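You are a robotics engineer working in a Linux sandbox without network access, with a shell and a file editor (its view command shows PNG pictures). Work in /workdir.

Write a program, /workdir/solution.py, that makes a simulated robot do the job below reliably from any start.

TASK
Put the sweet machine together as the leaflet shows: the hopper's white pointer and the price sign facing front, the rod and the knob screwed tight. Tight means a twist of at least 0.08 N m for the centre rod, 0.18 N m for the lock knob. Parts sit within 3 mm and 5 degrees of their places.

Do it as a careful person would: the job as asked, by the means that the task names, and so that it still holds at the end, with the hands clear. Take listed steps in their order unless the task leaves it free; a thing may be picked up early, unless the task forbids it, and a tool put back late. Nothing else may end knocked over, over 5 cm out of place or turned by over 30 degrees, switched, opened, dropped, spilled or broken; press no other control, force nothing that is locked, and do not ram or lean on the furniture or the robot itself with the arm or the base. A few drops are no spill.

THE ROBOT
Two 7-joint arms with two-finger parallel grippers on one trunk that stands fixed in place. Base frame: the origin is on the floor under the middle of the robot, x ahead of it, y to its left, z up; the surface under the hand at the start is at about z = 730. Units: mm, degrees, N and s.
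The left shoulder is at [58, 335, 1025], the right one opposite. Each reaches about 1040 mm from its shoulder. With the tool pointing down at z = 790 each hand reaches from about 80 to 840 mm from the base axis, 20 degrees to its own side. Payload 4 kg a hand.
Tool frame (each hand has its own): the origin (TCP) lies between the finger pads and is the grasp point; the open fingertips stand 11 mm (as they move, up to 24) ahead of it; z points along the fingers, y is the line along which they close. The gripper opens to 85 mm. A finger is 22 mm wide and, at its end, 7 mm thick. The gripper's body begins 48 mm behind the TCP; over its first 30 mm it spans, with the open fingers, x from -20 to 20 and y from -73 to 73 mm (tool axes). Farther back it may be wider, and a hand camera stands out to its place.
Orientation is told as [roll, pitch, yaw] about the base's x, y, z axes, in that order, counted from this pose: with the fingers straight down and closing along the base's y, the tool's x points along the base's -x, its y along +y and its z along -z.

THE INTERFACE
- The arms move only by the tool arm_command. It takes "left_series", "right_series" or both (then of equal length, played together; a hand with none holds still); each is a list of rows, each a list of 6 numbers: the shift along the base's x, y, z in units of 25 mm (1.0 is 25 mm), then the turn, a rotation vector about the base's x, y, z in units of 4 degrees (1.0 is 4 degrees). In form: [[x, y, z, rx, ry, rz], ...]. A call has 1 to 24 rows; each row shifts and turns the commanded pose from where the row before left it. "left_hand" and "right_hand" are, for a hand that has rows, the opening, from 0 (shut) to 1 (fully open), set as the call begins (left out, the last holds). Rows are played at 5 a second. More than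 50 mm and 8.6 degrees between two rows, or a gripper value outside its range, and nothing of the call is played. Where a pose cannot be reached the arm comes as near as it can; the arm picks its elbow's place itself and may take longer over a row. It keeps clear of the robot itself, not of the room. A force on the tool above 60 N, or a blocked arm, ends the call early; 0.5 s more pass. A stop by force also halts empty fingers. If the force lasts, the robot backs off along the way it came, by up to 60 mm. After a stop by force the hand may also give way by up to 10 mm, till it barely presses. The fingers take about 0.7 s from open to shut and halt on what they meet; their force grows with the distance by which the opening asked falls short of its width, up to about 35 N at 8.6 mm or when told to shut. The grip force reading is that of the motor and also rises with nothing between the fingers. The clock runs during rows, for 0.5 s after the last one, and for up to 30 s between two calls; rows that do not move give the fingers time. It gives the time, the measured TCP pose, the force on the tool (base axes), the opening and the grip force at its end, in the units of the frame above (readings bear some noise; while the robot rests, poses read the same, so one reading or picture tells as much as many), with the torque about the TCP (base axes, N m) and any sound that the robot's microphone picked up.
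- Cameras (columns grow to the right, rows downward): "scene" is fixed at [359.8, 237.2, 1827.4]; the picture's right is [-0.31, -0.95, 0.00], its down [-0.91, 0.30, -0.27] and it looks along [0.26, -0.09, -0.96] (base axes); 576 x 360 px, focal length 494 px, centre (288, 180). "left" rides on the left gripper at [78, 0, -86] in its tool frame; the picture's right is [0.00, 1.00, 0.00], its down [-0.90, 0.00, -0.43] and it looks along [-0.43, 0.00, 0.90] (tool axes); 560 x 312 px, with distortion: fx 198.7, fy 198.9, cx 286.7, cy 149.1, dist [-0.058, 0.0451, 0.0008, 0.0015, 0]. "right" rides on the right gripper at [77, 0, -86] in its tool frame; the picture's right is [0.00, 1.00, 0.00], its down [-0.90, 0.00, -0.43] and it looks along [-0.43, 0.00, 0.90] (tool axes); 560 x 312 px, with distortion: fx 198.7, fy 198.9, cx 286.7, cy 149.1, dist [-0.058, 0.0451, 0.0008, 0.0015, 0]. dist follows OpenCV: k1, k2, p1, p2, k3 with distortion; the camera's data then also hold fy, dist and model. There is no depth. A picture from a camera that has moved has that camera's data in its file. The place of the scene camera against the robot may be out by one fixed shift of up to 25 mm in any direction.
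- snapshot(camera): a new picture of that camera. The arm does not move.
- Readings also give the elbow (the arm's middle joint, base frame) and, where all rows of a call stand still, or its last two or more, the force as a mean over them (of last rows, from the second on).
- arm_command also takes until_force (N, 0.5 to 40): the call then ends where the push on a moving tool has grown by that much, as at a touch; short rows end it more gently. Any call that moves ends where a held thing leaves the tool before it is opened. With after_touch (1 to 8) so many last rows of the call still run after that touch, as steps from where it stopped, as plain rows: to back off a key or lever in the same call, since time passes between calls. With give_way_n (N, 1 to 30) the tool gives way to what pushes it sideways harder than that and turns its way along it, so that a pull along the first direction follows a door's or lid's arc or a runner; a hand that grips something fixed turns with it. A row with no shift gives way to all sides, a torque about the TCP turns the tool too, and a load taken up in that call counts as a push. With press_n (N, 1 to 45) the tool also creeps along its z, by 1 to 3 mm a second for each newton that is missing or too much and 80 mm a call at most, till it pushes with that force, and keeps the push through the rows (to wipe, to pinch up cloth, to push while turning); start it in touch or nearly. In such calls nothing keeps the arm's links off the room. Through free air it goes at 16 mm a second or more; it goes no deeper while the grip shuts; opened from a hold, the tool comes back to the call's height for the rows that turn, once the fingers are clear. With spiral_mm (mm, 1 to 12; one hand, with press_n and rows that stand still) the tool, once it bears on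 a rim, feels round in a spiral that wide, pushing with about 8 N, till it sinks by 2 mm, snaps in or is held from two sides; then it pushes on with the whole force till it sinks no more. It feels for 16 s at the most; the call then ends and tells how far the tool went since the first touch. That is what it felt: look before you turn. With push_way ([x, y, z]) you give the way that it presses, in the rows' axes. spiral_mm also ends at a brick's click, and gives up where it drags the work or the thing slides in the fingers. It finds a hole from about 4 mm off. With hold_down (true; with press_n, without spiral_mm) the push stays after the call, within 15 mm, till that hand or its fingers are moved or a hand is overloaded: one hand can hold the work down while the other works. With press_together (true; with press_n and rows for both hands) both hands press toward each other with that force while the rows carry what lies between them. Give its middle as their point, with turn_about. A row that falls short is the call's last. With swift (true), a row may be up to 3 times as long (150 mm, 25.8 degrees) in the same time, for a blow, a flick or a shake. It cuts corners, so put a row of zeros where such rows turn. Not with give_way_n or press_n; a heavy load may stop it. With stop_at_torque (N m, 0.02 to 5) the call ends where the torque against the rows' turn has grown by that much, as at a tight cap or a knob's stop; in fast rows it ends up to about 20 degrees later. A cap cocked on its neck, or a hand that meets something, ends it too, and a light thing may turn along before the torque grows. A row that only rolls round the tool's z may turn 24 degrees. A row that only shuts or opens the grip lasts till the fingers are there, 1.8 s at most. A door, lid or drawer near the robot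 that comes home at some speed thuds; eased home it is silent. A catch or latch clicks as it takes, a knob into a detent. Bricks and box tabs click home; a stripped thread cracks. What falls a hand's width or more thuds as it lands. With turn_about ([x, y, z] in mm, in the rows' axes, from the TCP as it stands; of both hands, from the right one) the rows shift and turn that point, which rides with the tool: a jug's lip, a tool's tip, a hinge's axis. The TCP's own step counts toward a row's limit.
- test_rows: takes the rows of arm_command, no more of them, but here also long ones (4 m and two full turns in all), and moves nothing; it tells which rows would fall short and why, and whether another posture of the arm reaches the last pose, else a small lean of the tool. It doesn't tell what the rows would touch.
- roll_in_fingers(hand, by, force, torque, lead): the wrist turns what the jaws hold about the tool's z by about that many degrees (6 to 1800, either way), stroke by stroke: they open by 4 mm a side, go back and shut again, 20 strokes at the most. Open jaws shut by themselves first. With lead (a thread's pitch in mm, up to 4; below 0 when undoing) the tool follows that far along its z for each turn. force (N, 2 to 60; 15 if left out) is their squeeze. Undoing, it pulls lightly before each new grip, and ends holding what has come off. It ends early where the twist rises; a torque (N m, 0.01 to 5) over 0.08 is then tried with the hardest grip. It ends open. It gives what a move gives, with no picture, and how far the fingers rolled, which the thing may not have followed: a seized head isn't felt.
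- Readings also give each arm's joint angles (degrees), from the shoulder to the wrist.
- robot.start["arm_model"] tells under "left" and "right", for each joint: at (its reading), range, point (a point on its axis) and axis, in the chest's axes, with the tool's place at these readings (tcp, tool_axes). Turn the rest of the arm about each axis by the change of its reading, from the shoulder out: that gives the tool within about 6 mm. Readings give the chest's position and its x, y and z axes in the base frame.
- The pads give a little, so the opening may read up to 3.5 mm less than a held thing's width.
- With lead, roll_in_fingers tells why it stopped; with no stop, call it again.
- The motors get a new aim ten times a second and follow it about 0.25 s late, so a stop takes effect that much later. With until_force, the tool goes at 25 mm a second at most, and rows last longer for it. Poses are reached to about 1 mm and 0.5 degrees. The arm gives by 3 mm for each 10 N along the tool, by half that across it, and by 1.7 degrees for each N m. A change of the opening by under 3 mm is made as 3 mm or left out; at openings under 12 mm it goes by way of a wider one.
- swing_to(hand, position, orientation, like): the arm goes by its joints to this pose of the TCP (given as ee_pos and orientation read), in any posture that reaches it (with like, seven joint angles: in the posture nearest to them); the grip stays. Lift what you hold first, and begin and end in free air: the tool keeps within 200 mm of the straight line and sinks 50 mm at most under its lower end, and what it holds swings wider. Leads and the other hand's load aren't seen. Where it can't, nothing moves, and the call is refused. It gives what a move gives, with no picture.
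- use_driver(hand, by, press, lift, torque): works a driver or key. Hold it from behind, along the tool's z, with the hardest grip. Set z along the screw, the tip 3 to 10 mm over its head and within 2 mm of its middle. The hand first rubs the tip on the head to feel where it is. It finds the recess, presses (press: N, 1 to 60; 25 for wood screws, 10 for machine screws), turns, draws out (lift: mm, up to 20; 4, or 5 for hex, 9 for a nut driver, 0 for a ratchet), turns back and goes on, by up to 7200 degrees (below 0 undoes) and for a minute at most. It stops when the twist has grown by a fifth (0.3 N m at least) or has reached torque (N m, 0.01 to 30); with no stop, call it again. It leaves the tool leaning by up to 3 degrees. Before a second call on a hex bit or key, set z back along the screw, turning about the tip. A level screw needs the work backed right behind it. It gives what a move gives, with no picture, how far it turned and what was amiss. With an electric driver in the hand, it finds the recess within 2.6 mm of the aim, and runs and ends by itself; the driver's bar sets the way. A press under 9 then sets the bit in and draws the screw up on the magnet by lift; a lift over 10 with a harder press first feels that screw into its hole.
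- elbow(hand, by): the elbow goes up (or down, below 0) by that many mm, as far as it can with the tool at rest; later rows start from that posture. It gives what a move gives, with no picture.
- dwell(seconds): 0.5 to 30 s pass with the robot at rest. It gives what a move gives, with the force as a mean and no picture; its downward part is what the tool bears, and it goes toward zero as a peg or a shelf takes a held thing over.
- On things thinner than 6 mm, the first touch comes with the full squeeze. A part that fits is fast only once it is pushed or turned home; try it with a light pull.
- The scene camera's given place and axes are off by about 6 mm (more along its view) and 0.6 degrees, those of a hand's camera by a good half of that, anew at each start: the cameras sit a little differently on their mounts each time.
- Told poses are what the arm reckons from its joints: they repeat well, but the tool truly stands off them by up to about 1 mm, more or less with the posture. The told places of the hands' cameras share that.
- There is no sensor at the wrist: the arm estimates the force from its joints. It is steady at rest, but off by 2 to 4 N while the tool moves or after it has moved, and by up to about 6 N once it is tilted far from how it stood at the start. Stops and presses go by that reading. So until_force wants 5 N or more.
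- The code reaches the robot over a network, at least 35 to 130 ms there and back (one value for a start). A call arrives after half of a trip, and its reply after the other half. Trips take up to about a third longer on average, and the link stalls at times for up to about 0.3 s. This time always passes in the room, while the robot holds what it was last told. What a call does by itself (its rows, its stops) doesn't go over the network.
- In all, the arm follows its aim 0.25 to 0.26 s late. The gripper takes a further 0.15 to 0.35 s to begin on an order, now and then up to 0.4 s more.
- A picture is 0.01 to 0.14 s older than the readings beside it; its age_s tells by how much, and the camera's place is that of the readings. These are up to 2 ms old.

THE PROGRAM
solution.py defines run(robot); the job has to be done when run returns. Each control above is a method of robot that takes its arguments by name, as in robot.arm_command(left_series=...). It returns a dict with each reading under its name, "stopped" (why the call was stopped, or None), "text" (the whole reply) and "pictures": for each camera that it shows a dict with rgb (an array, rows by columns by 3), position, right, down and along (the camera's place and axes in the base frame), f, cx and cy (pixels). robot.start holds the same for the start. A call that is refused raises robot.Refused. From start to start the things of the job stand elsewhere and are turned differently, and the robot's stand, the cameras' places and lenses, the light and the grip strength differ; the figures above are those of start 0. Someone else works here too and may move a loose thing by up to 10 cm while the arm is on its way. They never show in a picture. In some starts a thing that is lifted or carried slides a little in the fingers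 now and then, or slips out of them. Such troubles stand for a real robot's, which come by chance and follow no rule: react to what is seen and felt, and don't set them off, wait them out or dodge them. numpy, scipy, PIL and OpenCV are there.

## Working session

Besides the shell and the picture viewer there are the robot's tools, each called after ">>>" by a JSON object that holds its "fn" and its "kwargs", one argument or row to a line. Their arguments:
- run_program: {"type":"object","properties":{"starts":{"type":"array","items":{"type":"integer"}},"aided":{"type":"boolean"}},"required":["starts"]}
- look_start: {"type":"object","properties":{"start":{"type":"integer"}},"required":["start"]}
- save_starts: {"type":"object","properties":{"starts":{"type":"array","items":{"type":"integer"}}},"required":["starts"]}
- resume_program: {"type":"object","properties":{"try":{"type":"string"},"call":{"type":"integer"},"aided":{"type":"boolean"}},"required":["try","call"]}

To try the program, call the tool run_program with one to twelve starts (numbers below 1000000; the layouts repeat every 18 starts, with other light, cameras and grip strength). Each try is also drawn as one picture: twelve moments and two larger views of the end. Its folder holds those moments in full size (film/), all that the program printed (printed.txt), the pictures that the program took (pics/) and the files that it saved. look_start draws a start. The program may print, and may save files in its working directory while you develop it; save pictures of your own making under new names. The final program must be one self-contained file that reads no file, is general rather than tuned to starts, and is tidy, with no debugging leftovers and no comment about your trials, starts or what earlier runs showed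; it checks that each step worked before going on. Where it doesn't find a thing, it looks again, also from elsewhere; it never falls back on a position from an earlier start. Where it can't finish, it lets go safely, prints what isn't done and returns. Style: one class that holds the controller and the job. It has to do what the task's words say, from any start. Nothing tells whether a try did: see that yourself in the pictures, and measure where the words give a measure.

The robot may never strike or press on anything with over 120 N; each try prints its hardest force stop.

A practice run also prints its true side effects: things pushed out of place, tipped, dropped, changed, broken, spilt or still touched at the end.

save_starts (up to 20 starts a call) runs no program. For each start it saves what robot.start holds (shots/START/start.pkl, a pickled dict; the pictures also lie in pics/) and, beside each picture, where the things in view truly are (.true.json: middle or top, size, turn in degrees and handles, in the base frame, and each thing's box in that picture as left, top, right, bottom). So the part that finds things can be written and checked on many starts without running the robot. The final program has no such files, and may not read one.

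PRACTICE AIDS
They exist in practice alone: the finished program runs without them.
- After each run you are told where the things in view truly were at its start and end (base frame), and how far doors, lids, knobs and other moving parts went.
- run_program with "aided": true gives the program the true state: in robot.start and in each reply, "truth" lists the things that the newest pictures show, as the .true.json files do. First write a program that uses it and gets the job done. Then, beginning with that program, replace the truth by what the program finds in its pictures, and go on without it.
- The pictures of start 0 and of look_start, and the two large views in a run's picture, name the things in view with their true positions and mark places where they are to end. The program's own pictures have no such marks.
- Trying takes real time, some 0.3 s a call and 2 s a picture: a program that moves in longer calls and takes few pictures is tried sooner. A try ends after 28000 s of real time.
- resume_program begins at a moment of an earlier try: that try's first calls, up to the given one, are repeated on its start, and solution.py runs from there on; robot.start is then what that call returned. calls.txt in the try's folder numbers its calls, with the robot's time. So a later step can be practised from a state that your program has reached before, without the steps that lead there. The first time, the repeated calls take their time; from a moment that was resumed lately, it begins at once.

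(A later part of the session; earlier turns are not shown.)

```bash
cd /workdir && ls && ls dev tmp | head -80 && wc -l dev/*.py solution.py && ls -d tries/* 2>/dev/null | tail -12
```

```text
dev
dev_bak1
dev_bak2
dev_bak3
dev_bak4
dev_bak5
dev_bak6
dev_bak7
log.txt
pics
runs
shots
solution.py
start0
tmp
dev:
a_geom.py
b2_search.py
b_vision.py
build.sh
bundle.py
bundle2.py
c_grip.py
crop.py
d_parts.py
e1.py
e2.py
e3.py
e4.py
e5.py
e_plan.py
g_ctl.py
kin.py
lib0.py
lib1.py
mont.py
shapefit.py
tools.py
x_dev.py
x_drag.py
x_drop.py
x_phys.py
x_run.py
x_sign.py
x_under.py
x_wind.py
z_run.py

tmp:
a.png
a.txt
b.png
b.txt
b1.py
base4.pkl
bd.py
bd2.py
bd3.py
big.py
bundle.pkl
c.png
c.py
c1.py
c2.py
cams.pkl
cams2.pkl
cb.py
cp.py
dg.py
e1.py
e2.py
e30.py
e31.py
e32.py
e33.py
e40.py
e41.py
e42.py
ed.py
end.py
g.py
g.sh
g2.py
g3.py
g4.py
g5.py
g5.txt
g6.py
g7.py
h.py
h1.py
h2.py
h3.py
hyp.py
hyp1.pkl
   245 dev/a_geom.py
   277 dev/b2_search.py
   166 dev/b_vision.py
   100 dev/bundle.py
    29 dev/bundle2.py
    30 dev/c_grip.py
    12 dev/crop.py
   244 dev/d_parts.py
    21 dev/e1.py
    24 dev/e2.py
    12 dev/e3.py
    38 dev/e4.py
    18 dev/e5.py
   351 dev/e_plan.py
   925 dev/g_ctl.py
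    29 dev/kin.py
    44 dev/lib0.py
    45 dev/lib1.py
    21 dev/mont.py
    83 dev/shapefit.py
    82 dev/tools.py
    87 dev/x_dev.py
    17 dev/x_drag.py
    40 dev/x_drop.py
   132 dev/x_phys.py
     5 dev/x_run.py
    19 dev/x_sign.py
    20 dev/x_under.py
    24 dev/x_wind.py
     4 dev/z_run.py
  2330 solution.py
  5474 total
```

```bash
cd /workdir && sed -n 1,480p dev/g_ctl.py
```

```text
# ---------------------------------------------------------------- the robot and the job

SURVEY = np.array([(520, 440), (700, 330), (480, 220), (660, 90), (480, -40)])
HELPING = [(230, (-45, -35, -25)), (260, (-20, -10)), (330, (-45, -35, -25))]
CHECKING = [(200, (-20, -10, 0)), (300, (-20, 0, 20, 40))]
USUAL_POSTURE = [-27, 15, 0, 90, 0, 75, 0]
THREAD = 6 * 360
PITCH = 1.0


class Trouble(Exception):
    """A step did not work."""


class Assembler:
    def __init__(self, robot):
        self.robot = robot
        self.state = dict(robot.start)
        self.arms = {hand: make_arm(robot.start["arm_model"][hand], robot.start["chest position"]) for hand in HANDS}
        self.aims = {hand: self.tool(hand) for hand in HANDS}
        self.cameras = {hand: Record(error=np.zeros(7)) for hand in HANDS}
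        self.parts = catalogue()
        self.things = fixtures() | self.parts
        self.poses = {}  # of the things on the table
        self.seated = {}  # the poses of the mounted parts in the base's frame
        self.doubtful = []  # mounted parts that did not pass their check
        self.missing = {}  # where things that have to be found again were last
        self.ghosts = []  # (name, pose) where a part seemed to lie but could not be taken
        self.held = None
        self.working = "left"
        self.parked = set()
        self.table = None  # an outline within which there is table for sure

    # ------------------------------------------------------------ moving

    def call(self, control, **arguments):
        try:
            reply = getattr(self.robot, control)(**arguments)
        except self.robot.Refused as refusal:
            raise Trouble(f"refused: {refusal}") from refusal
        self.state.update(reply)
        return reply

    def tool(self, hand):
        pose = shift(*self.state[hand + "_ee_pos"])
        pose[:3, :3] = Rotation.from_euler("xyz", self.state[hand + "_orientation"], degrees=True).as_matrix()
        return pose @ DOWN

    def opening(self, hand):
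        return self.state[hand + "_opening"]

    def play(self, hand, poses, opening=None, **options):
        """Takes the tool through the poses; gives why it stopped early, if it did."""
        rows = [(difference(a, b) / [25, 25, 25, 4, 4, 4]).tolist() for a, b in zip([self.aims[hand]] + poses, poses)]
        if opening is not None:
            options[hand + "_hand"] = float(np.clip(opening / 85, 0, 1))
        size = int(np.ceil(len(rows) / np.ceil(len(rows) / 24)))
        for first in range(0, len(rows), size):
            reply = self.call("arm_command", **{hand + "_series": rows[first:first + size]}, **options)
            stop = reply["stopped"] or (any("out of reach" in key for key in reply) and "fell short")
            self.aims[hand] = self.tool(hand) if stop else poses[min(first + size, len(rows)) - 1]
            if stop and "left the tool" in stop:
                raise Trouble("it slipped from the fingers")
            if stop:
                return stop
        return None

    def glide(self, hand, target, step=30.0, angle=6.0, **options):
        start = self.aims[hand]
        change = difference(start, target)
        count = max(1, int(np.ceil(max(norm(change[:3]) / step, norm(change[3:]) / angle))))
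        poses = []
        for share in np.arange(1, count + 1) / count:
            pose = twist(change * share)
            pose[:3, :3] = pose[:3, :3] @ start[:3, :3]
            poses.append(shift(*start[:3, 3]) @ pose)
        return self.play(hand, poses, **options)

    def rest(self, hand):
        """Lets the arm come to rest and counts further moves from where it truly stands."""
        self.call("dwell", seconds=0.5)
        self.aims[hand] = self.tool(hand)

    def settle(self, hand, target, within=0.4, tries=3):
        """Brings the tool onto a near target, as exactly as it goes."""
        for _ in range(tries):
            error = difference(self.tool(hand), target)
            if norm(error[:3]) < within and norm(error[3:]) < within:
                return
            self.glide(hand, target, step=5, until_force=12)
            self.rest(hand)

    def lower(self, hand, goal, beyond, force=6):
        """Lowers the tool gently to the goal, or beyond, till it touches; gives how far it stays over the goal."""
        self.glide(hand, shift(z=-beyond) @ goal, step=1.0, until_force=force)
        self.rest(hand)
        return self.tool(hand)[2, 3] - goal[2, 3]

    def grip(self, hand, opening):
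        self.play(hand, [self.aims[hand]], opening)
        return self.opening(hand)

    def placed(self, without=None):
        """The bodies on the table and in the machine, with their poses."""
        poses = dict(self.poses)
        if "base" in poses and without != "base":
            poses |= {name: poses["base"] @ seat for name, seat in self.seated.items()}
        return [(self.things[name].body, pose) for name, pose in poses.items() if name != without]

    def laden(self, hand):
        return bool(self.held) and self.held.hand == hand

    def held_pose(self):
        return self.tool(self.held.hand) @ self.held.offset

    def load(self, hand):
        """The bodies that move with the tool, with their poses in it."""
        load = [(gripper_shape(round(self.opening(hand))), np.eye(4))]
        if self.laden(hand):
            load.append((self.parts[self.held.name].body, self.held.offset))
        return load

    def obstacles(self, hand):
        """What is in this hand's way, the other hand and its forearm included."""
        other = other_hand(hand)
        tool = self.tool(other)
        wrist = tool[:3, 3] - self.arms[other].hand * tool[:3, 2]
        way = unit(np.array(self.state[other + "_elbow"]) - wrist)
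        forearm = shift(*wrist) @ turn("z", heading(way)) @ turn("y", np.degrees(np.arccos(way[2])))
        return self.placed() + [(body, tool @ offset) for body, offset in self.load(other)] + [
            (LIMB, forearm), (LIMB, tool @ shift(z=-470))]

    def wound_up(self, hand):
        """Whether the arm has left its usual posture, in which the elbow is up and the wrist bent down."""
        _, shoulder, swivel, _, forearm, wrist, _ = self.state[hand + "_joint angles"]
        return shoulder < -20 or abs(swivel) > 95 or abs(forearm) > 135 or wrist < -25

    def unwind(self, hand):
        """Lifts the tool high over the table and swings the arm back into its usual posture."""
        for inward in (0, 60, 60):
            here = self.aims[hand]
            way = unit(parking(hand)[:2, 3] - here[:2, 3]) * inward
            if here[2, 3] < TABLE + 340:
                raised = within_reach(self.arms[hand], shift(*way, TABLE + 380 - here[2, 3]) @ here, 690)
                self.glide(hand, raised, step=10, until_force=15)
        places = [shift(x, y * side_of(hand), 70) @ parking(hand) for x, y in ((0, 0), (80, -200), (0, -350), (130, 0))]
        for pose in places if self.aims[hand][2, 3] > TABLE + 200 else ():
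            angles = Rotation.from_matrix((pose @ DOWN)[:3, :3]).as_euler("xyz", degrees=True)
            with contextlib.suppress(Trouble):
                self.call("swing_to", hand=hand, position=pose[:3, 3].tolist(), orientation=angles.tolist(),
                          like=USUAL_POSTURE)
                break
        self.rest(hand)

    def travel(self, hand, target, opening=None):
        """Goes to the target through free air, and opens the fingers there if they are empty."""
        self.parked.discard(hand)
        for attempt in range(3):
            if attempt == 2 or self.wound_up(hand):
                self.unwind(hand)
            roll = self.state[hand + "_joint angles"][6] * self.arms[hand].roll_sign
            poses = route(self.arms[hand], self.aims[hand], roll, target, self.load(hand), self.obstacles(hand))
            if poses is None:
                raise Trouble(f"no free way for the {hand} hand")
            stop = self.play(hand, poses + [target])
            if stop not in (None, "fell short"):
                raise Trouble(stop)
            if stop or abs(self.state[hand + "_joint angles"][2]) > 40:
                self.call("elbow", hand=hand, by=200)
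                self.aims[hand] = self.tool(hand)
            if stop is None:
                if opening is not None and not self.laden(hand) and abs(opening - self.opening(hand)) > 3:
                    self.grip(hand, opening)
                return
        raise Trouble(f"the {hand} hand does not get there")

    def park(self, hand):
        self.travel(hand, parking(hand), 85)
        self.parked.add(hand)

    def use(self, hand):
        """Makes room for this hand to work."""
        if other_hand(hand) not in self.parked:
            self.park(other_hand(hand))
        self.working = hand

    # ------------------------------------------------------------ looking

    def view_in(self, reply, hand):
        return make_view(reply["pictures"][hand], self.cameras[hand], self.tool(hand), self.opening(hand))

    def look(self, hand):
        self.rest(hand)
        return self.view_in(self.call("snapshot", camera=hand), hand)

    def viewpoints(self, hand, point, span, leans=range(-20, 51, 10)):
        """Free tool poses that show the point from about that far, one for each side, the easiest first."""
        found, obstacles = [], self.obstacles(hand)
        for facing in range(0, 360, 30):
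            poses = np.array([looking_at(point, facing, lean, span + more) for more in (0, 40, 80) for lean in leans])
            costs = strain(self.arms[hand], poses) + [more + (lean / 30) ** 2 for more in range(3) for lean in leans]
            for cost, pose in sorted(zip(costs, poses), key=lambda pair: pair[0]):
                if np.isfinite(cost) and room([(gripper_shape(85), pose)], obstacles, 35.0) >= 35:
                    found.append(Record(cost=cost, pose=pose, facing=facing, side=-turn("z", facing)[:3, 0]))
                    break
        return sorted(found, key=lambda viewpoint: viewpoint.cost)

    def look_round(self, point, span, count, hand=None):
        """Views of the point from several sides."""
        if hand is None:
            hand = min(HANDS, key=lambda hand: norm(point - self.arms[hand].shoulder) - 100 * (hand == self.working)
                       + 500 * self.laden(hand))
        self.use(hand)
        viewpoints = self.viewpoints(hand, point, span, range(-10, 51, 10))
        chosen, views = viewpoints[:1], []
        while len(chosen) < min(count, len(viewpoints)):
            chosen.append(max(viewpoints, key=lambda one: min(
                abs(wrap(one.facing - other.facing)) or -np.inf for other in chosen) - 8 * one.cost))
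        for viewpoint in sorted(chosen, key=lambda one: to_coordinates(self.arms[hand], one.pose)[5]):
            with contextlib.suppress(Trouble):
                self.travel(hand, viewpoint.pose, 85)
                views.append(self.look(hand))
        return views

    def look_from(self, hand, point, sides, ranges):
        """A view of the point from as near one of the sides as the hand gets; the idle hand keeps to its own half.

        ranges are the spans and leans to look from, the best first.
        """
        def poses():
            for span, leans in ranges:
                viewpoints = [one for one in self.viewpoints(hand, point, span, leans)
                              if hand == self.working or one.side[1] * side_of(hand) > 0.4]
                for one in sorted(viewpoints, key=lambda one: one.cost - 6 * np.dot(sides, one.side).max())[:3]:
                    yield one.pose

        views = []
        for pose in poses():
            with contextlib.suppress(Trouble):
                self.travel(hand, pose, 85)
                views.append(self.look(hand))
                break
        if hand != self.working:
            self.use(self.working)
        return views

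    def scan(self, offset=(0, 0)):
        """Views of the whole table from high up."""
        views = []
        for hand in HANDS:
            self.use(hand)
            side = side_of(hand)
            for x, y in (SURVEY + offset) * [1, side] + [0, min(60 * side, 0)]:
                self.travel(hand, within_reach(self.arms[hand], looking_at((x, y, TABLE), 90 * side, 18, 430)), 85)
                views.append(self.look(hand))
        return views

    # ------------------------------------------------------------ finding things

    def survey(self):
        """Finds the base, corrects the cameras' mounts on it, and finds all else."""
        for offset in ((0, 0), (-40, 20), (30, -30)):
            views = [self.view_in(self.robot.start, hand) for hand in HANDS if not any(offset)] + self.scan(offset)
            sheets = [lay_out(view, WORKTOP, 6.0) for view in views]
            self.poses["base"] = self.candidates("base", sheets)[0][1]
            self.poses["leaflet"] = self.leaflet_in(views, [pose for _, pose in self.candidates("leaflet", sheets)[:3]])
            if self.calibrate(views):
                break
            print("base: it is not where it was; looking again")
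        else:
            raise LookupError("the base is not found")
        self.poses["leaflet"] = self.leaflet_in(views, [self.poses["leaflet"]])
        sheets = [lay_out(view, WORKTOP, 3.0) for view in views]
        found = {}
        for name in SEARCH_ORDER:
            found[name] = self.candidates(name, sheets)
            self.poses[name] = found[name][0][1]
        for name in SEARCH_ORDER:
            if not self.decide(name, found[name], views):
                self.missing[name] = found[name][0][1]
        self.table = cv2.convexHull(np.float32(np.vstack(
            [apply(pose, body.corners)[:, :2] for body, pose in self.placed("leaflet")])))

    def leaflet_in(self, views, guesses):
        """The leaflet's pose that fits the views best; a guess may be out by whole columns of its print."""
        def fitted(guess):
            step, share = fit([(view, body, ()) for view in views],
                              lambda step: [moved(guess, body, step)] * len(views), RESTING, (5, 4, 3, 2, 1.5, 1, 1))
            return share, moved(guess, body, step)

        body = self.things["leaflet"].body
        fits = [fitted(guess @ shift(COLUMN * count)) for guess in guesses for count in range(-2, 3)]
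        return max(fits, key=lambda pair: pair[0])[1]

    def calibrate(self, views):
        """Fits the base's pose and the cameras' errors together. Tells whether all close views agree with them."""
        guess, body, close = upright(self.poses["base"]), self.things["base"].body, []
        for hand in HANDS[::-1]:
            close += self.look_round(apply(guess, [20, -25, 40]), 260, 4, hand)
        views = views + close

        def place(x):
            self.cameras["left"].error, self.cameras["right"].error = x[3:10], x[10:]
            return [guess @ shift(*x[:2]) @ turn("z", x[2])] * len(views)

        x, _ = fit([(view, body, ()) for view in views], place, [10, 10, 5] + [3, 3, 4, 0.4, 0.4, 0.4, 0.3] * 2,
                   (4, 4, 3, 3, 2, 2, 1.5, 1.5, 1, 1, 0.8, 0.8))
        shares = [refine([view], body, place(x)[0], (), (0.3,) * 6, (1, 0.8))[1] for view in close]
        agreed = min(shares, default=0) > 0.33
        self.poses["base"] = place(x * agreed)[0]
        return agreed

    def candidates(self, name, sheets):
        """The poses at which the sheets seem to show the thing, each with its score, the best first."""
        thing = self.things[name]
        lost = apply(self.missing[name], thing.body.middle) if name in self.missing.keys() & self.parts else None
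        guesses = [((1.6 if lost is None else 1.25) - abs(x) / 200, self.poses["block"] @ shift(x) @ berth, RESTING)
                   for berth in thing.berths if "block" in self.poses
                   for x in ((0, -14, 14, -28, 28) if len(thing.berths) > 1 else (0,))]
        guesses += [(1.0, self.missing[name], RESTING)] if name in self.missing else []
        if lost is not None and norm((lost - self.poses["base"][:3, 3])[:2]) < 200:
            guesses += [(1.0, self.poses["base"] @ shift(z=height) @ thing.seat @ turn("z", angle), PERCHED)
                        for height in (0, 7) for angle in range(0, int(thing.period), 180 if thing.keyed else 15)]
            guesses += [(1.0, self.poses["base"] @ thing.seat @ turn("x", lean), SNUG)
                        for lean in (-6, -3, 0, 3, 6) if thing.tippy]
        found = [(score * 0.8 ** self.failures(name, pose), pose)
                 for score, pose in search(sheets, thing, self.placed(name), guesses, lost)]
        return sorted(found, key=lambda pair: -pair[0])

    def failures(self, name, pose):
        """How often the thing could not be taken from this pose."""
        return sum(other == name and alike(pose, ghost) and apart(self.things[name].body, pose, ghost) < 12
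                   for other, ghost in self.ghosts)

    def candidates_near(self, name, views, point, radius):
        sheets = [lay_out(view, point[:2] + [[-radius], [radius]], 3.0) for view in views]
        return self.candidates(name, sheets) if views else []

    def decide(self, name, found, views, least=0.36):
        """Settles on one of the candidates, after closer looks if they leave a doubt. Tells whether there was one."""
        thing, looked, closer = self.things[name], [], []
        if convincing(thing, found) and self.orient(name, found[0][1], views):
            return True
        for score, pose in found:
            middle = apply(pose, thing.body.middle)
            if len(looked) < 3 and score > 0.6 * found[0][0] and all(norm(middle - other) > 50 for other in looked):
                looked.append(middle)
                self.poses[name] = pose
                views = self.look_round(middle, 240, 3)
                radius = norm(thing.body.high - thing.body.low) + middle[2] - TABLE
                near = self.candidates_near(name, views, middle, radius)
                closer += [(0.7 * better + 0.3 * max(score, better / 2), pose, views) for better, pose in near[:1]]
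                if near and near[0][0] > 0.52:
                    break
        self.poses.pop(name, None)
        score, pose, views = max(closer, key=lambda entry: entry[0], default=(0, None, None))
        if score > least:
            self.orient(name, pose, views)
        return score > least

    def orient(self, name, pose, views):
        """Notes the thing's pose, choosing among its twins by its badge. Tells whether no doubt is left."""
        thing = self.things[name]
        self.poses[name] = pose
        if not thing.badge:
            return True
        before = self.missing.get(name, pose)
        twins = sorted((pose @ twin for twin in thing.badge.twins), key=lambda twin: norm(difference(before, twin)[3:]))
        shown = [badge_shown(views, thing, twin, self.placed(name)) for twin in twins]
        self.poses[name] = twins[likeliest_twin(shown)]
        return max(shown) > 0.1

    def truer_twin(self, name, pose, views, cover=()):
        """How the part is turned from this pose, if its badge shows that it is."""
        part = self.parts[name]
        twins = part.badge.twins if part.badge else ()
        shown = [badge_shown(views, part, pose @ twin, [*cover, *self.placed(name)]) for twin in twins]
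        return twins[likeliest_twin(shown)] if twins and likeliest_twin(shown) else None

    def gone(self, name, point, views):
        """Whether the thing lay near the point, but the views of that place show it shifted or not at all."""
        body, pose, others = self.things[name].body, self.poses[name], self.placed(name)
        if norm((apply(pose, body.middle) - point)[:2]) > 220:
            return False
        _, share = refine(views, body, pose, others, (1, 1, 0.5, 0.5, 0.5, 1.5))
        seen, better = refine(views, body, pose, others, RESTING, (5, 4, 3, 2, 1.5, 1, 1, 0.8))
        shifted = better > share - 0.03 and apart(body, seen, pose) > 3.5
        return share > 0 and (shifted or share < 0.33 * body.clarity)

    def relocate(self, name, neighbours=True):
        """Looks for a missing thing round where it was last, then all over the table; and after its neighbours."""
        last = np.r_[apply(self.missing[name], self.things[name].body.middle)[:2], TABLE + 20]
        views = self.look_round(last, 340, 3)
        moved_too = [other for other in SEARCH_ORDER
                     if neighbours and other in self.poses and self.gone(other, last, views)]
        self.missing |= {other: self.poses.pop(other) for other in moved_too}
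        for other in moved_too:
            self.relocate(other, False)
        done = self.decide(name, self.candidates_near(name, views, last, 210), views)
        for offset, least in (((0, 0), 0.36), ((-130, 60), 0.33), ((70, -60), 0.28)):
            if not done:
                views = self.scan(offset)
                found = self.candidates(name, [lay_out(view, WORKTOP, 3.0) for view in views])
                done = self.decide(name, found, views, least)
        if not done:
            raise LookupError(f"the {name} is not found")
        del self.missing[name]

    def relocate_base(self):
        for span in (340, 420):
            middle = apply(self.missing["base"], [20, -25, 40])
            views = self.look_round(middle, span, 4)
            fits = [self.machine_in(views, guess) for _, guess in self.candidates_near("base", views, middle, 260)[:5]]
            base, share = max(fits, key=lambda pair: pair[1], default=(None, 0))
            if share > 0.38:
                self.poses["base"] = base
                del self.missing["base"]
                return
        raise LookupError("the base is not found")

    def confirm(self, name, pose, views, cover):
        """A part's pose, refined from near views; the last of them has to show it where it is expected."""
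        part, others = self.parts[name], cover + self.placed(name)
        berths = [shift(z=TABLE) @ berth for berth in part.berths]
        resting = any(alike(pose @ twin, rest) for rest in part.rests + part.tumbles + berths
                      for twin in (part.badge.twins if part.badge else [np.eye(4)]))
        seen, _ = refine(views, part.body, pose, others, RESTING if resting else PERCHED, (5, 4, 3, 2, 1.5, 1, 1))
        _, share = refine(views[-1:], part.body, seen, others, (0.5,) * 6, (1.5, 1.2))
        if share < 0.4 * part.body.clarity or apart(part.body, seen, pose) > 8:
            raise Trouble("it is not where it was")
        self.mind_badge(name, seen, views, cover)
        return seen

    def mind_badge(self, name, pose, views, cover):
        """Gives up the step if the part, held or about to be taken, proves to be turned otherwise than thought."""
        twin = self.truer_twin(name, pose, views, cover)
        if twin is None:
            return
        if self.held:
            held = self.held
            held.offset, held.origin = held.offset @ twin, None if held.origin is None else held.origin @ twin
            held.grasp = Record(**vars(held.grasp) | dict(pose=inverse(twin) @ held.grasp.pose))
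        else:
            self.missing[name] = pose @ twin
        raise Trouble("it is the other way round")

    def machine_in(self, views, guess, cover=()):
        """The base's pose as the views show it and the parts on it, and the share of their edges met."""
        items = [(self.things["base"].body, np.eye(4))]
        items += [(self.parts[name].body, seat) for name, seat in self.seated.items()]
        base = upright(guess)
        sightings = [(view, body, [*cover, *((other, base @ seat) for other, seat in items if other is not body)])
                     for view in views for body, _ in items]

        def place(x):
            return [base @ twist([*x[:3], 0, 0, x[3]]) @ seat for _, seat in items] * len(views)

        x, share = fit(sightings, place, (2, 2, 0.7, 1), (4, 3, 2, 1.5, 1, 1, 0.8))
        return base @ twist([*x[:3], 0, 0, x[3]]), share

    def measure(self, name, pose, views, pivot, prior, starts, cover=(), carried=()):
        """Fits the machine and a part at it. Gives the part's pose as the first view has it, and the lesser share.

        The part may have moved about the pivot, a pose, by about the prior from one of the starts.
        carried are views in which it lay in the same fingers as in the first, but elsewhere.
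        """
        body, cover = self.parts[name].body, list(cover)
        bases, shares = zip(*(self.machine_in([view], self.poses["base"], cover + [(body, pose)]) for view in views))
        if max(shares) > 0.25:
            self.poses["base"] = bases[0]
        elif len(views) > 1:
            self.missing["base"] = self.poses["base"]
            raise Trouble("the base is not where it was")
        frames = [base @ inverse(bases[0]) for base in bases] + [view.tool @ inverse(views[0].tool) for view in carried]
        sightings = [(view, body, cover * (view.camera is not views[0].camera) + self.placed(name))
                     for view in [*views, *carried]]
        pose, share = fit_part(sightings, frames, pose, pivot, prior, starts, bool(self.held))
        return pose, min(share, max(shares))
```

```bash
cd /workdir && ls runs | tail -20; cat tmp/w.py tmp/big.py tmp/sc.py
```

```text
029_start40
029_start41
029_start42
029_start43
029_start44
029_start52
030_start45
030_start46
030_start47
030_start48
030_start49
030_start50
031_start45
032_start46
033_start51
033_start53
033_start54
033_start55
033_start56
033_start57
"""whole pictures: w.py RUN ids"""
import sys; sys.path.insert(0,'dev'); import tools; tools.full(); from tools import *
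S=shots(sys.argv[1]); ims=[label(np.ascontiguousarray(S[i]['rgb'][:,:,::-1]),str(i)) for i in eval(sys.argv[2])]
while len(ims)%2: ims.append(ims[0]*0)
cv2.imwrite('tmp/o.png',np.vstack([np.hstack(ims[k:k+2]) for k in range(0,len(ims),2)]))
"""big crops round a base-frame point: big.py RUN ids x y z radius"""
import sys; sys.path.insert(0,'dev'); import tools; tools.full(); from tools import *
P,B=bodies_all(); ims=[]; S=shots(sys.argv[1]); pt=[float(x) for x in sys.argv[3:6]]; R=float(sys.argv[6])
base=S[-1]['poses']['base']
for i in eval(sys.argv[2]):
    a,v=revive(S[i]); c=apply(S[i]['poses'].get('base',base),pt); p=project(v,c); r=int(v.focal[0]*R/norm(c-v.told[:3,3]))+2
    im=cv2.getRectSubPix(np.uint8(255*(v.rgb[:,:,::-1]/255)**0.7),(2*r,2*r),tuple(map(float,p)))
    ims.append(label(cv2.resize(im,(380,380),interpolation=cv2.INTER_CUBIC),f"{i}"))
while len(ims)%3: ims.append(ims[0]*0)
cv2.imwrite('tmp/o.png',np.vstack([np.hstack(ims[k:k+3]) for k in range(0,len(ims),3)]))
"""score terms: sc.py RUN name ids lostpic"""
import sys,re; sys.path.insert(0,'dev'); import tools; tools.full()
src=open('dev/b2_search.py').read().replace("        return score, pose\n","        TERMS.append((score,np.int32(apply(pose,body.middle)),round(float(np.degrees(np.arccos(min(1,pose[2,2]))))),np.array([weight,share,plain,shown,tinted,solid])))\n        return score, pose\n")
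tools.TERMS=[]; exec(src,tools.__dict__); from tools import *
run,name=sys.argv[1:3]; S=shots(run)
for ids in eval(sys.argv[3]):
    a=revive(S[ids[-1]])[0]; a.ghosts=[]; V=[revive(S[i])[1] for i in ids]; a.poses.pop(name,None)
    a.missing[name]=a.poses['base']@shift(z=float(sys.argv[4]))@a.parts[name].seat; TERMS.clear()
    a.candidates_near(name,V,apply(a.missing[name],a.parts[name].body.middle),150)
    print(ids); [print('  ',round(t[0],2),*t[1:]) for t in sorted(TERMS,key=lambda t:-t[0])[:3]]
```

```bash
cd /workdir && sed -n 480,925p dev/g_ctl.py
```

```text
        return pose, min(share, max(shares))

    def look_aside(self, hand):
        """A view from close by, which shows the held part against another background."""
        here, load, obstacles = self.aims[hand], self.load(hand), self.placed()
        aside = max((shift(*way) @ here for way in itertools.product((-18, 18), (-18, 18), (30, 5))), key=lambda pose: (
            room([(body, pose @ offset) for body, offset in load], obstacles, 12.0) - strain(self.arms[hand], pose)))
        self.glide(hand, aside, step=5, until_force=10)
        view = self.look(hand)
        self.glide(hand, here, step=5, until_force=10)
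        return view

    def slides(self):
        """How the held part may have moved in the fingers, the way back to the planned grasp included."""
        return SLIDES + [difference(np.eye(4), inverse(self.held.offset @ self.held.grasp.pose))]

    def measure_held(self, afresh=False, helped=False):
        """Finds how the part lies in the fingers and where the machine is, with the other hand's help if need be.

        Afresh, it has to hang free.
        """
        held, part = self.held, self.parts[self.held.name]
        carried = [self.look_aside(held.hand)] if afresh else []
        views, tool = [self.look(held.hand)], self.tool(held.hand)
        sides = [way * tool[:3, 1] - 0.4 * self.poses["base"][:3, 1] for way in (-1, 1)]
        if helped:
            middle = apply(tool @ held.offset, part.body.middle)
            views += self.look_from(other_hand(held.hand), middle, sides, HELPING)
        cover = [(gripper_shape(round(self.opening(held.hand))), tool)]
        edge_on = part.slim and len(views + carried) == 1
        pose, share = self.measure(held.name, tool @ held.offset, views, tool, (3, 0.7, 3, 1.5, 4, 2.5),
                                   SLIDES[:1] if edge_on else self.slides(), cover, carried)
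        if share < 0.38 and not helped:
            return self.measure_held(afresh, True)
        if share < 0.22:
            raise Trouble("it does not lie in the fingers as it should")
        held.offset = inverse(tool) @ pose
        if norm(difference(inverse(held.grasp.pose), held.offset)[3:]) > 18:
            held.troubles += 1
            raise Trouble("it has swung round in the fingers")
        return self.mind_badge(held.name, pose, views, cover) if helped and part.slim else None

    def review_grip(self):
        """Finds how the part lies in the fingers, away from the machine."""
        held, view = self.held, self.look(self.held.hand)
        seen, _ = fit_part([(view, self.parts[held.name].body, ())], [np.eye(4)], view.tool @ held.offset, view.tool,
                           (2, 0.7, 2, 1.5, 4, 1.5), self.slides())
        held.offset = inverse(view.tool) @ seen

    def inland(self, point):
        """How far the point lies within the table's known part."""
        return cv2.pointPolygonTest(self.table, point[:2].tolist(), True)

    def free_spots(self, name, near):
        """Places well on the table with room for this part: two near the point, more in the middle."""
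        grid = np.array(list(itertools.product(range(250, 850, 15), range(-600, 600, 15), [TABLE + 4])), float)
        body = self.parts[name].body
        radius = norm((body.high - body.low)[:2]) / 2
        inside = np.array([self.inland(point) for point in grid]) - 0.6 * radius
        free = np.min([distance(other.solids, apply(inverse(pose), grid)) for other, pose in self.placed(name)], 0)
        free -= radius
        worth = np.where((free > 15) & (inside > 0), np.minimum(free, 70) + np.minimum(inside, 80) / 2, -np.inf)
        spots = []
        for centre in [near[:2]] * 2 + [(520, -50)] * 4:
            best = np.argmax(worth - norm(grid[:, :2] - centre) / 12)
            if np.isfinite(worth[best]):
                spots.append(grid[best, :2])
                worth[norm(grid - grid[best]) < 100] = -np.inf
        return spots

    # ------------------------------------------------------------ handling parts

    def take(self, name, step):
        """Takes the part from where it lies, or from the other hand."""
        hand, grasp, giver, cover = step.hand, step.grasp, self.held, []
        if giver:
            self.bring(step.meeting)
            self.review_grip()
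            pose, self.working = self.held_pose(), hand
            cover = [(gripper_shape(round(giver.width)), self.tool(giver.hand))]
        else:
            self.use(hand)
            pose = self.poses[name]
        self.travel(hand, pose @ step.approach @ shift(z=-STANDOFF), 85)
        if not giver:
            self.missing[name] = self.poses.pop(name)
        views = [self.look(hand)]
        pose = self.confirm(name, pose, views, cover)
        self.grip(hand, grasp.opening)
        self.glide(hand, pose @ step.approach @ shift(z=-25), step=4, until_force=10)
        pose = self.confirm(name, pose, views + [self.look(hand)], cover)
        self.ghosts += [] if giver else [(name, pose)]
        self.close_on(hand, pose @ step.approach, grasp)
        if giver:
            self.let_go(-STANDOFF * self.tool(giver.hand)[:3, 2])
        else:
            del self.missing[name], self.ghosts[-1]
        self.held = Record(name=name, hand=hand, grasp=grasp, origin=None if giver else pose, width=self.opening(hand),
                           offset=inverse(step.approach if grasp.width > 20 else grasp.pose), troubles=0)
        if not giver and not self.lift_out(25):
            raise Trouble("it does not come free")

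    def close_on(self, hand, target, grasp):
        """Brings the open fingers gently to the target and shuts them on the part."""
        self.settle(hand, target @ shift(z=-25), 0.7, 2)
        self.glide(hand, target, step=2, until_force=8)
        self.rest(hand)
        if norm(difference(self.tool(hand), target)[:3]) > 3 + grasp.slack:
            raise Trouble("the fingers meet something")
        self.settle(hand, target, 0.7, 2)
        if not max(grasp.width - 4.5, 1) < self.grip(hand, grasp.width - 13) < grasp.width + 4:
            raise Trouble("the fingers miss it")

    def over_seat(self, name, pose):
        """How high the part is over its seat; endless if it is not in line with that."""
        x, y, z = apply(inverse(self.poses["base"] @ self.parts[name].seat), pose[:3, 3])
        return z if np.hypot(x, y) < 12 and z > -6 else np.inf

    def threaded(self):
        return self.parts[self.held.name].screwed and self.over_seat(self.held.name, self.held_pose()) < 4.5

    def lift_out(self, force):
        """Lifts the held part free of the table or the machine, unless it is screwed on. Tells whether that worked."""
        hand, pose = self.held.hand, self.held_pose()
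        part = self.parts[self.held.name]
        inside = part.entry + part.hover - self.over_seat(self.held.name, pose)
        rise = max(inside, 5) if np.isfinite(inside) else LIFT
        return self.threaded() or not self.glide(hand, shift(z=rise) @ self.aims[hand], step=4, until_force=force)

    def holding(self):
        return abs(self.opening(self.held.hand) - self.held.width) < min(3, self.held.width / 2)

    def bring(self, pose):
        """Carries the held part to a pose: up first, and away from the table's edge, then across."""
        hand, target = self.held.hand, pose @ inverse(self.held.offset)
        self.use(hand)
        here = self.aims[hand]
        if target[2, 3] > here[2, 3]:
            inward = unit(self.table.mean((0, 1)) - here[:2, 3]) * np.clip(70 - self.inland(here[:2, 3]), 0, 50)
            self.travel(hand, within_reach(self.arms[hand], shift(*inward, target[2, 3] - here[2, 3]) @ here, 722))
        self.travel(hand, target)
        if not self.holding():
            raise Trouble("it slipped from the fingers")

    def let_go(self, way):
        """Opens the fingers and draws them away by a shift in the base's axes."""
        hand, opening = self.held.hand, self.held.grasp.opening
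        self.held = None
        self.grip(hand, opening)
        self.glide(hand, shift(*way) @ self.aims[hand], step=5, until_force=15)

    def put_down(self, pose):
        """Sets the held part on the table, or feels it back into the block."""
        held, chances = self.held, first_chances(0, 0, (1, 1, 0.1))
        self.bring(shift(z=30) @ pose)
        self.review_grip()
        for _ in range(12 if self.parts[held.name].berths else 1):
            x, y, _ = likeliest(chances, False)
            goal = shift(x, y) @ pose @ inverse(held.offset)
            self.glide(held.hand, shift(z=22) @ goal, step=5, until_force=8)
            if self.lower(held.hand, goal, 6.0) < 8:
                break
            chances = after_miss(chances, [(x, y, 0)], False)
        self.poses[held.name] = pose
        self.let_go(-50 * goal[:3, 2])

    def put_back(self):
        """Returns the held part to where it was taken; one from the other hand goes to a free spot."""
        held, part, pose = self.held, self.parts[self.held.name], self.held.origin
        spots = self.free_spots(held.name, self.held_pose()[:2, 3])
        choices = [[self.poses["block"] @ berth for berth in part.berths if "block" in self.poses]] + [
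            [shift(*spot) @ turn("z", angle) @ rest for spot in spots for angle in ALL_ROUND for rest in rests]
            for rests in (part.stands + part.rests + part.tumbles, [lying(part.body, DOWN @ held.offset)])]
        for poses in filter(None, choices):
            if pose is None:
                pose = spare_place(self.arms[held.hand], self.load(held.hand), poses, self.placed())
        if pose is None:
            raise Trouble("there is no place for it")
        self.put_down(pose)
        self.missing[held.name] = self.poses.pop(held.name)
        self.ghosts.append((held.name, pose))

    def draw_out(self, name):
        """Slides a part that is too hemmed in to be taken into the open, under the shut fingertips."""
        pose = self.poses[name]
        drag = plan_drag(self.arms, self.parts[name].body, pose, self.placed(name), self.inland)
        if drag is None:
            return
        self.use(drag.hand)
        self.grip(drag.hand, 0)
        self.travel(drag.hand, shift(z=STANDOFF) @ drag.touch)
        self.glide(drag.hand, shift(z=10) @ drag.touch, step=4, until_force=8)
        if self.lower(drag.hand, drag.touch, drag.depth) < 8:
            pressing = shift(z=-2.5) @ self.aims[drag.hand]
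            self.glide(drag.hand, pressing)
            self.glide(drag.hand, shift(*drag.way) @ pressing, step=4, until_force=18)
            self.poses[name] = shift(*drag.way) @ pose
        self.glide(drag.hand, shift(z=STANDOFF) @ self.aims[drag.hand], step=10)

    def put_in(self, step):
        name, hand = self.held.name, self.held.hand
        part = self.parts[name]
        seat = inverse(self.poses["base"]) @ step.target
        again = self.threaded()
        if not again:
            self.bring(shift(z=part.entry + part.hover) @ step.target)
            self.insert(seat, step.drop)
        if part.screwed:
            self.screw(hand, again)
        if part.tippy:
            self.wedge(hand)
        self.missing[name] = self.poses["base"] @ seat
        self.let_go((max(part.entry - step.drop, 25) + HOVER) * UP)
        self.check(name, seat, step.drop)

    def insert(self, seat, drop):
        """Lowers the held part to its seat, or drop over it. Where it catches, it is tried again a little aside."""
        held, hand, part = self.held, self.held.hand, self.parts[self.held.name]
        keyed, guided, foot = part.keyed, False, part.body.corners[part.body.corners[:, 2] < 3]
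        self.measure_held(True, part.slim)
        self.settle(hand, shift(z=part.entry + part.hover) @ self.poses["base"] @ seat @ inverse(held.offset), 2.0, 1)
        angle = heading((inverse(self.poses["base"] @ seat) @ self.tool(hand))[:2, 0])
        centre = 0.7 * apply(inverse(seat), self.seated[part.host][:3, 3]) * [1, 1, 0] if part.host else 0
        chances = first_chances(centre, angle, (1.5, 0.8, 0.8 if keyed else 0.1))
        caught, home = part.entry + 1, drop + 2.0 if drop else part.leeway
        if part.screwed:
            aside = shift(*4.5 * unit(self.tool(hand)[:2, 1])) @ self.poses["base"] @ seat @ inverse(held.offset)
            self.settle(hand, shift(z=part.entry + 6) @ aside)
            caught = self.lower(hand, aside, 0.0)
            if abs(caught - part.entry) > 2.5:
                held.offset = inverse(aside) @ shift(z=part.entry - caught) @ aside @ held.offset
                caught = part.entry
            home = caught - 2.3
            self.glide(hand, shift(z=4) @ self.aims[hand])
        for peck in range(28):
            x, y, yaw = likeliest(chances, keyed)
            frame, offset = self.poses["base"] @ seat, held.offset
            goal = frame @ shift(x, y) @ turn("z", yaw) @ inverse(offset)
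            self.settle(hand, shift(z=caught + 3) @ goal, tries=2)
            left = self.lower(hand, goal, 0.5 - drop if drop else 3.0, part.push) - 0.05 * peck
            if not self.holding():
                raise Trouble("it slipped from the fingers")
            reached = inverse(frame) @ self.tool(hand)
            if left < home and not part.screwed:
                self.measure_held()
                heights = apply(reached @ held.offset, foot)[:, 2]
                pushed_up = (heights - apply(reached @ offset, foot)[:, 2]).max()
                left = min(left + max(pushed_up - 0.7, 0), heights.max() - 0.5)
            if left < home:
                return
            tried = difference(np.eye(4), reached @ offset)[[0, 1, 5]]
            if left < part.guided and not guided:
                guided, keyed = True, part.period > 1
                chances = first_chances(tried * [0.7, 0.7, 0], angle, (0.33, 0.33, 1) if keyed else (0.5, 0.5, 0.1))
            chances, caught = after_miss(chances, [(x, y, yaw), tried], keyed, part.play), left + 0.05 * peck
            self.glide(hand, shift(z=3.5) @ self.aims[hand])
            if peck % 5 == 1 and not part.screwed:
                afresh = peck % 10 == 6 and caught > part.entry - 8 and self.lift_out(12)
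                self.measure_held(afresh, peck % 10 == 6)
        held.troubles += 1
        raise Trouble("it does not go in")

    def swing_of(self, hand, axis):
        """The turns about the axis, from the tool's pose, between which the hand can go; a multiple of 60 apart."""
        tool, load, obstacles = self.tool(hand), gripper_shape(50), self.placed()
        ends = []
        for way in (-10, 10):
            angle = 0
            while abs(angle) < 300:
                pose = about(axis, angle + way) @ tool
                if strain(self.arms[hand], pose) > 2.6 or room([(load, shift(z=8) @ pose)], obstacles, 5.0) < 3:
                    break
                angle += way
            ends.append(angle)
        stroke = min((ends[1] - ends[0]) // 60 * 60, 240)
        if not stroke:
            raise Trouble("no room to turn")
        first = np.clip(stroke / 2, ends[0] + stroke, ends[1])
        return first, first - stroke

    def turn_hand(self, hand, start, axis, angles, sink=0.0, step=8.0, **options):
        """Turns the tool, from its start pose, between two angles about the upright axis."""
        count = max(1, int(np.ceil(abs(angles[1] - angles[0]) / step)))
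        poses = [shift(z=-sink * share) @ about(axis, angles[0] + (angles[1] - angles[0]) * share) @ start
                 for share in np.arange(1, count + 1) / count]
        return self.play(hand, poses, **options)

    def wedge(self, hand):
        """Turns the held plate in its wide slot till it just bears on both walls, so that it stays upright."""
        self.turn_hand(hand, shift(z=0.5) @ self.tool(hand), self.held_pose()[:3, 3], (0, 3), step=0.25)
        self.rest(hand)

    def screw(self, hand, again):
        """Turns the held part down its thread, stroke by stroke, till it stands fast in the fingers or has to."""
        part, start, width = self.parts[self.held.name], self.tool(hand), self.opening(hand)
        axis = (start @ self.held.offset)[:3, 3]
        first, last = self.swing_of(hand, axis)
        height = self.over_seat(self.held.name, self.held_pose())
        angle, turned, twists = 0, THREAD - 360 * max(height, 1) / PITCH if again else 0, []
        while turned < THREAD + 1400:
            if angle == last:
                self.grip(hand, width + 12)
                self.turn_hand(hand, start, axis, (last, first), step=20, swift=True)
                self.rest(hand)
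                self.settle(hand, about(axis, first) @ start, 1.0)
                self.grip(hand, 0)
                if not self.holding():
                    raise Trouble("it is not on its thread")
                angle = first
            step = min(angle - last, 20 if turned > THREAD - 600 else 120)
            sink = step / 360 * PITCH * (turned < THREAD + 180)
            jammed = self.turn_hand(hand, start, axis, (angle, angle - step), sink, stop_at_torque=0.7)
            if jammed and turned < THREAD - 360:
                raise Trouble("it jams on its thread")
            start, angle, turned = shift(z=-sink) @ start, angle - step, turned + step
            if turned > THREAD - 600:
                twists.append(self.state[hand + "_moment"][2])
            spread = part.flats and turned > THREAD - 360 and self.opening(hand) > width + 0.8
            slipping = turned > THREAD + 420 and np.mean(twists[-12:]) > np.mean(twists[:12]) + 0.1
            if jammed or spread or slipping:
                return

    def check(self, name, seat, drop=0.0):
        """Looks whether the part that was let go sits in its seat; looks from more sides before saying no."""
        part, hand = self.parts[name], self.working
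        views = [self.look(hand)]
        around = [(0, -1), (1, -0.3), (-1, -0.3)] + [(0.5, 1)] * bool(part.badge)
        for sides in (around[:1 + part.tippy], around[1 + part.tippy:]):
            expected = self.poses[name] = self.poses["base"] @ seat
            for side in sides:
                views += self.look_from(hand, apply(expected, part.body.middle), [self.poses["base"][:3, :2] @ side],
                                        CHECKING)
            del self.poses[name]
            pose, share = self.measure(name, expected, views, expected, (1, 1, 2, 2, 2, 2),
                                       MISFITS + [(0, 0, height, 0, 0, 0) for height in np.arange(18, drop + 4, 6)])
            twin = self.truer_twin(name, pose, views)
            pose = pose if twin is None else pose @ twin
            error = difference(*(there @ shift(*part.body.middle) for there in (self.poses["base"] @ seat, pose)))
            sway = apply(inverse(self.poses["base"] @ seat) @ pose, part.body.high * UP)[1]
            sits = (share > 0.3 and norm(error[:3]) < 2.8 and norm(error[3:5]) < 3.8 and abs(error[5]) < 4.5
                    and not (part.tippy and abs(sway) > 2.1))
            if sits and (not part.badge or badge_shown(views, part, pose, self.placed(name)) > 0.05):
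                break
        if share > 0.3:
            self.poses[name] = pose
            del self.missing[name]
        if not sits:
            raise Trouble("it does not sit right")
        self.seated[name] = inverse(self.poses["base"]) @ self.poses.pop(name)

    # ------------------------------------------------------------ the job

    def get_clear(self, keep=True):
        """After a trouble: draws the hands away. A part that is still held is kept, once, or else put back."""
        for hand in sorted(set(HANDS) - self.parked, key=self.laden):
            self.rest(hand)
            if self.laden(hand):
                self.held.troubles += 1
                with contextlib.suppress(Trouble):
                    if self.holding() and not self.threaded() and self.lift_out(12):
                        if keep and self.held.troubles < 2:
                            return
                        self.put_back()
                self.rest(hand)
            if self.laden(hand):
                if self.holding() and not self.threaded():
                    with contextlib.suppress(Trouble):
                        self.glide(hand, shift(z=TABLE - self.aims[hand][2, 3]) @ self.aims[hand], 4, until_force=6)
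                self.missing[self.held.name], self.held = self.held_pose(), None
            self.grip(hand, self.opening(hand) + 14)
            self.glide(hand, self.aims[hand] @ shift(z=-60), step=5, until_force=15)
            raised = shift(z=max(TABLE + 250 - self.aims[hand][2, 3], 20)) @ self.aims[hand]
            self.glide(hand, within_reach(self.arms[hand], raised), step=20)

    def next_step(self, name):
        """Finds whatever is missing, and plans what to do next with the part."""
        if "base" in self.missing:
            self.relocate_base()
        for thing in SEARCH_ORDER:
            if thing in self.missing:
                self.relocate(thing)
        part, pose = self.parts[name], self.held_pose() if self.held else self.poses[name]
        return plan(self.arms, part, pose, self.poses["base"] @ part.seat, self.free_spots(name, pose[:2, 3]),
                    self.placed(name), self.held)

    def mount(self, name):
        troubles = 0
        for _ in range(40):
            try:
                step = self.next_step(name)
                if step is None:
                    if not self.held and self.over_seat(name, self.poses[name]) < 5:
                        self.doubtful.append(name)
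                        self.seated[name] = inverse(self.poses["base"]) @ self.poses.pop(name)
                        return
                    if not self.held:
                        self.ghosts.append((name, self.poses[name]))
                        if self.failures(name, self.poses[name]) > 1 and self.over_seat(name, self.poses[name]) > 250:
                            self.draw_out(name)
                        self.missing[name] = self.poses.pop(name)
                    raise Trouble("there is no way to go on with it")
                if self.held and self.threaded():
                    step = Record(grasp=None, final=True, target=self.poses["base"] @ self.parts[name].seat, drop=0.0)
                if step.grasp:
                    self.take(name, step)
                elif step.final:
                    self.put_in(step)
                    return
                else:
                    self.put_down(step.target)
            except Trouble as trouble:
                troubles += 1
                if troubles > 10:
                    break
                print(f"{name}: {trouble}; trying again")
                self.get_clear()
        raise LookupError(f"the {name} cannot be mounted")

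    def recheck(self, name):
        """Looks again at a part that only stands in its place, and mounts it anew if it has shifted."""
        self.missing[name] = self.poses["base"] @ self.seated.pop(name)
        try:
            self.check(name, self.parts[name].seat)
        except Trouble as trouble:
            print(f"{name}: {trouble}; trying again")
            self.mount(name)

    def assemble(self):
        try:
            self.survey()
            for name in self.parts:
                self.mount(name)
            for name in ("catch dish", "price sign"):
                self.recheck(name)
            print("The sweet machine is together.")
        except (Trouble, LookupError) as trouble:
            left_over = [name for name in self.parts if name not in self.seated]
            print(f"Stopped: {trouble}. Not mounted:", ", ".join(left_over))
            with contextlib.suppress(Trouble):
                self.get_clear(keep=False)
        if self.doubtful:
            print("Out of reach, and perhaps not quite in place:", ", ".join(self.doubtful))
        try:
            self.park(self.working)
        except Trouble as trouble:
            print("The hand is not parked:", trouble)
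```

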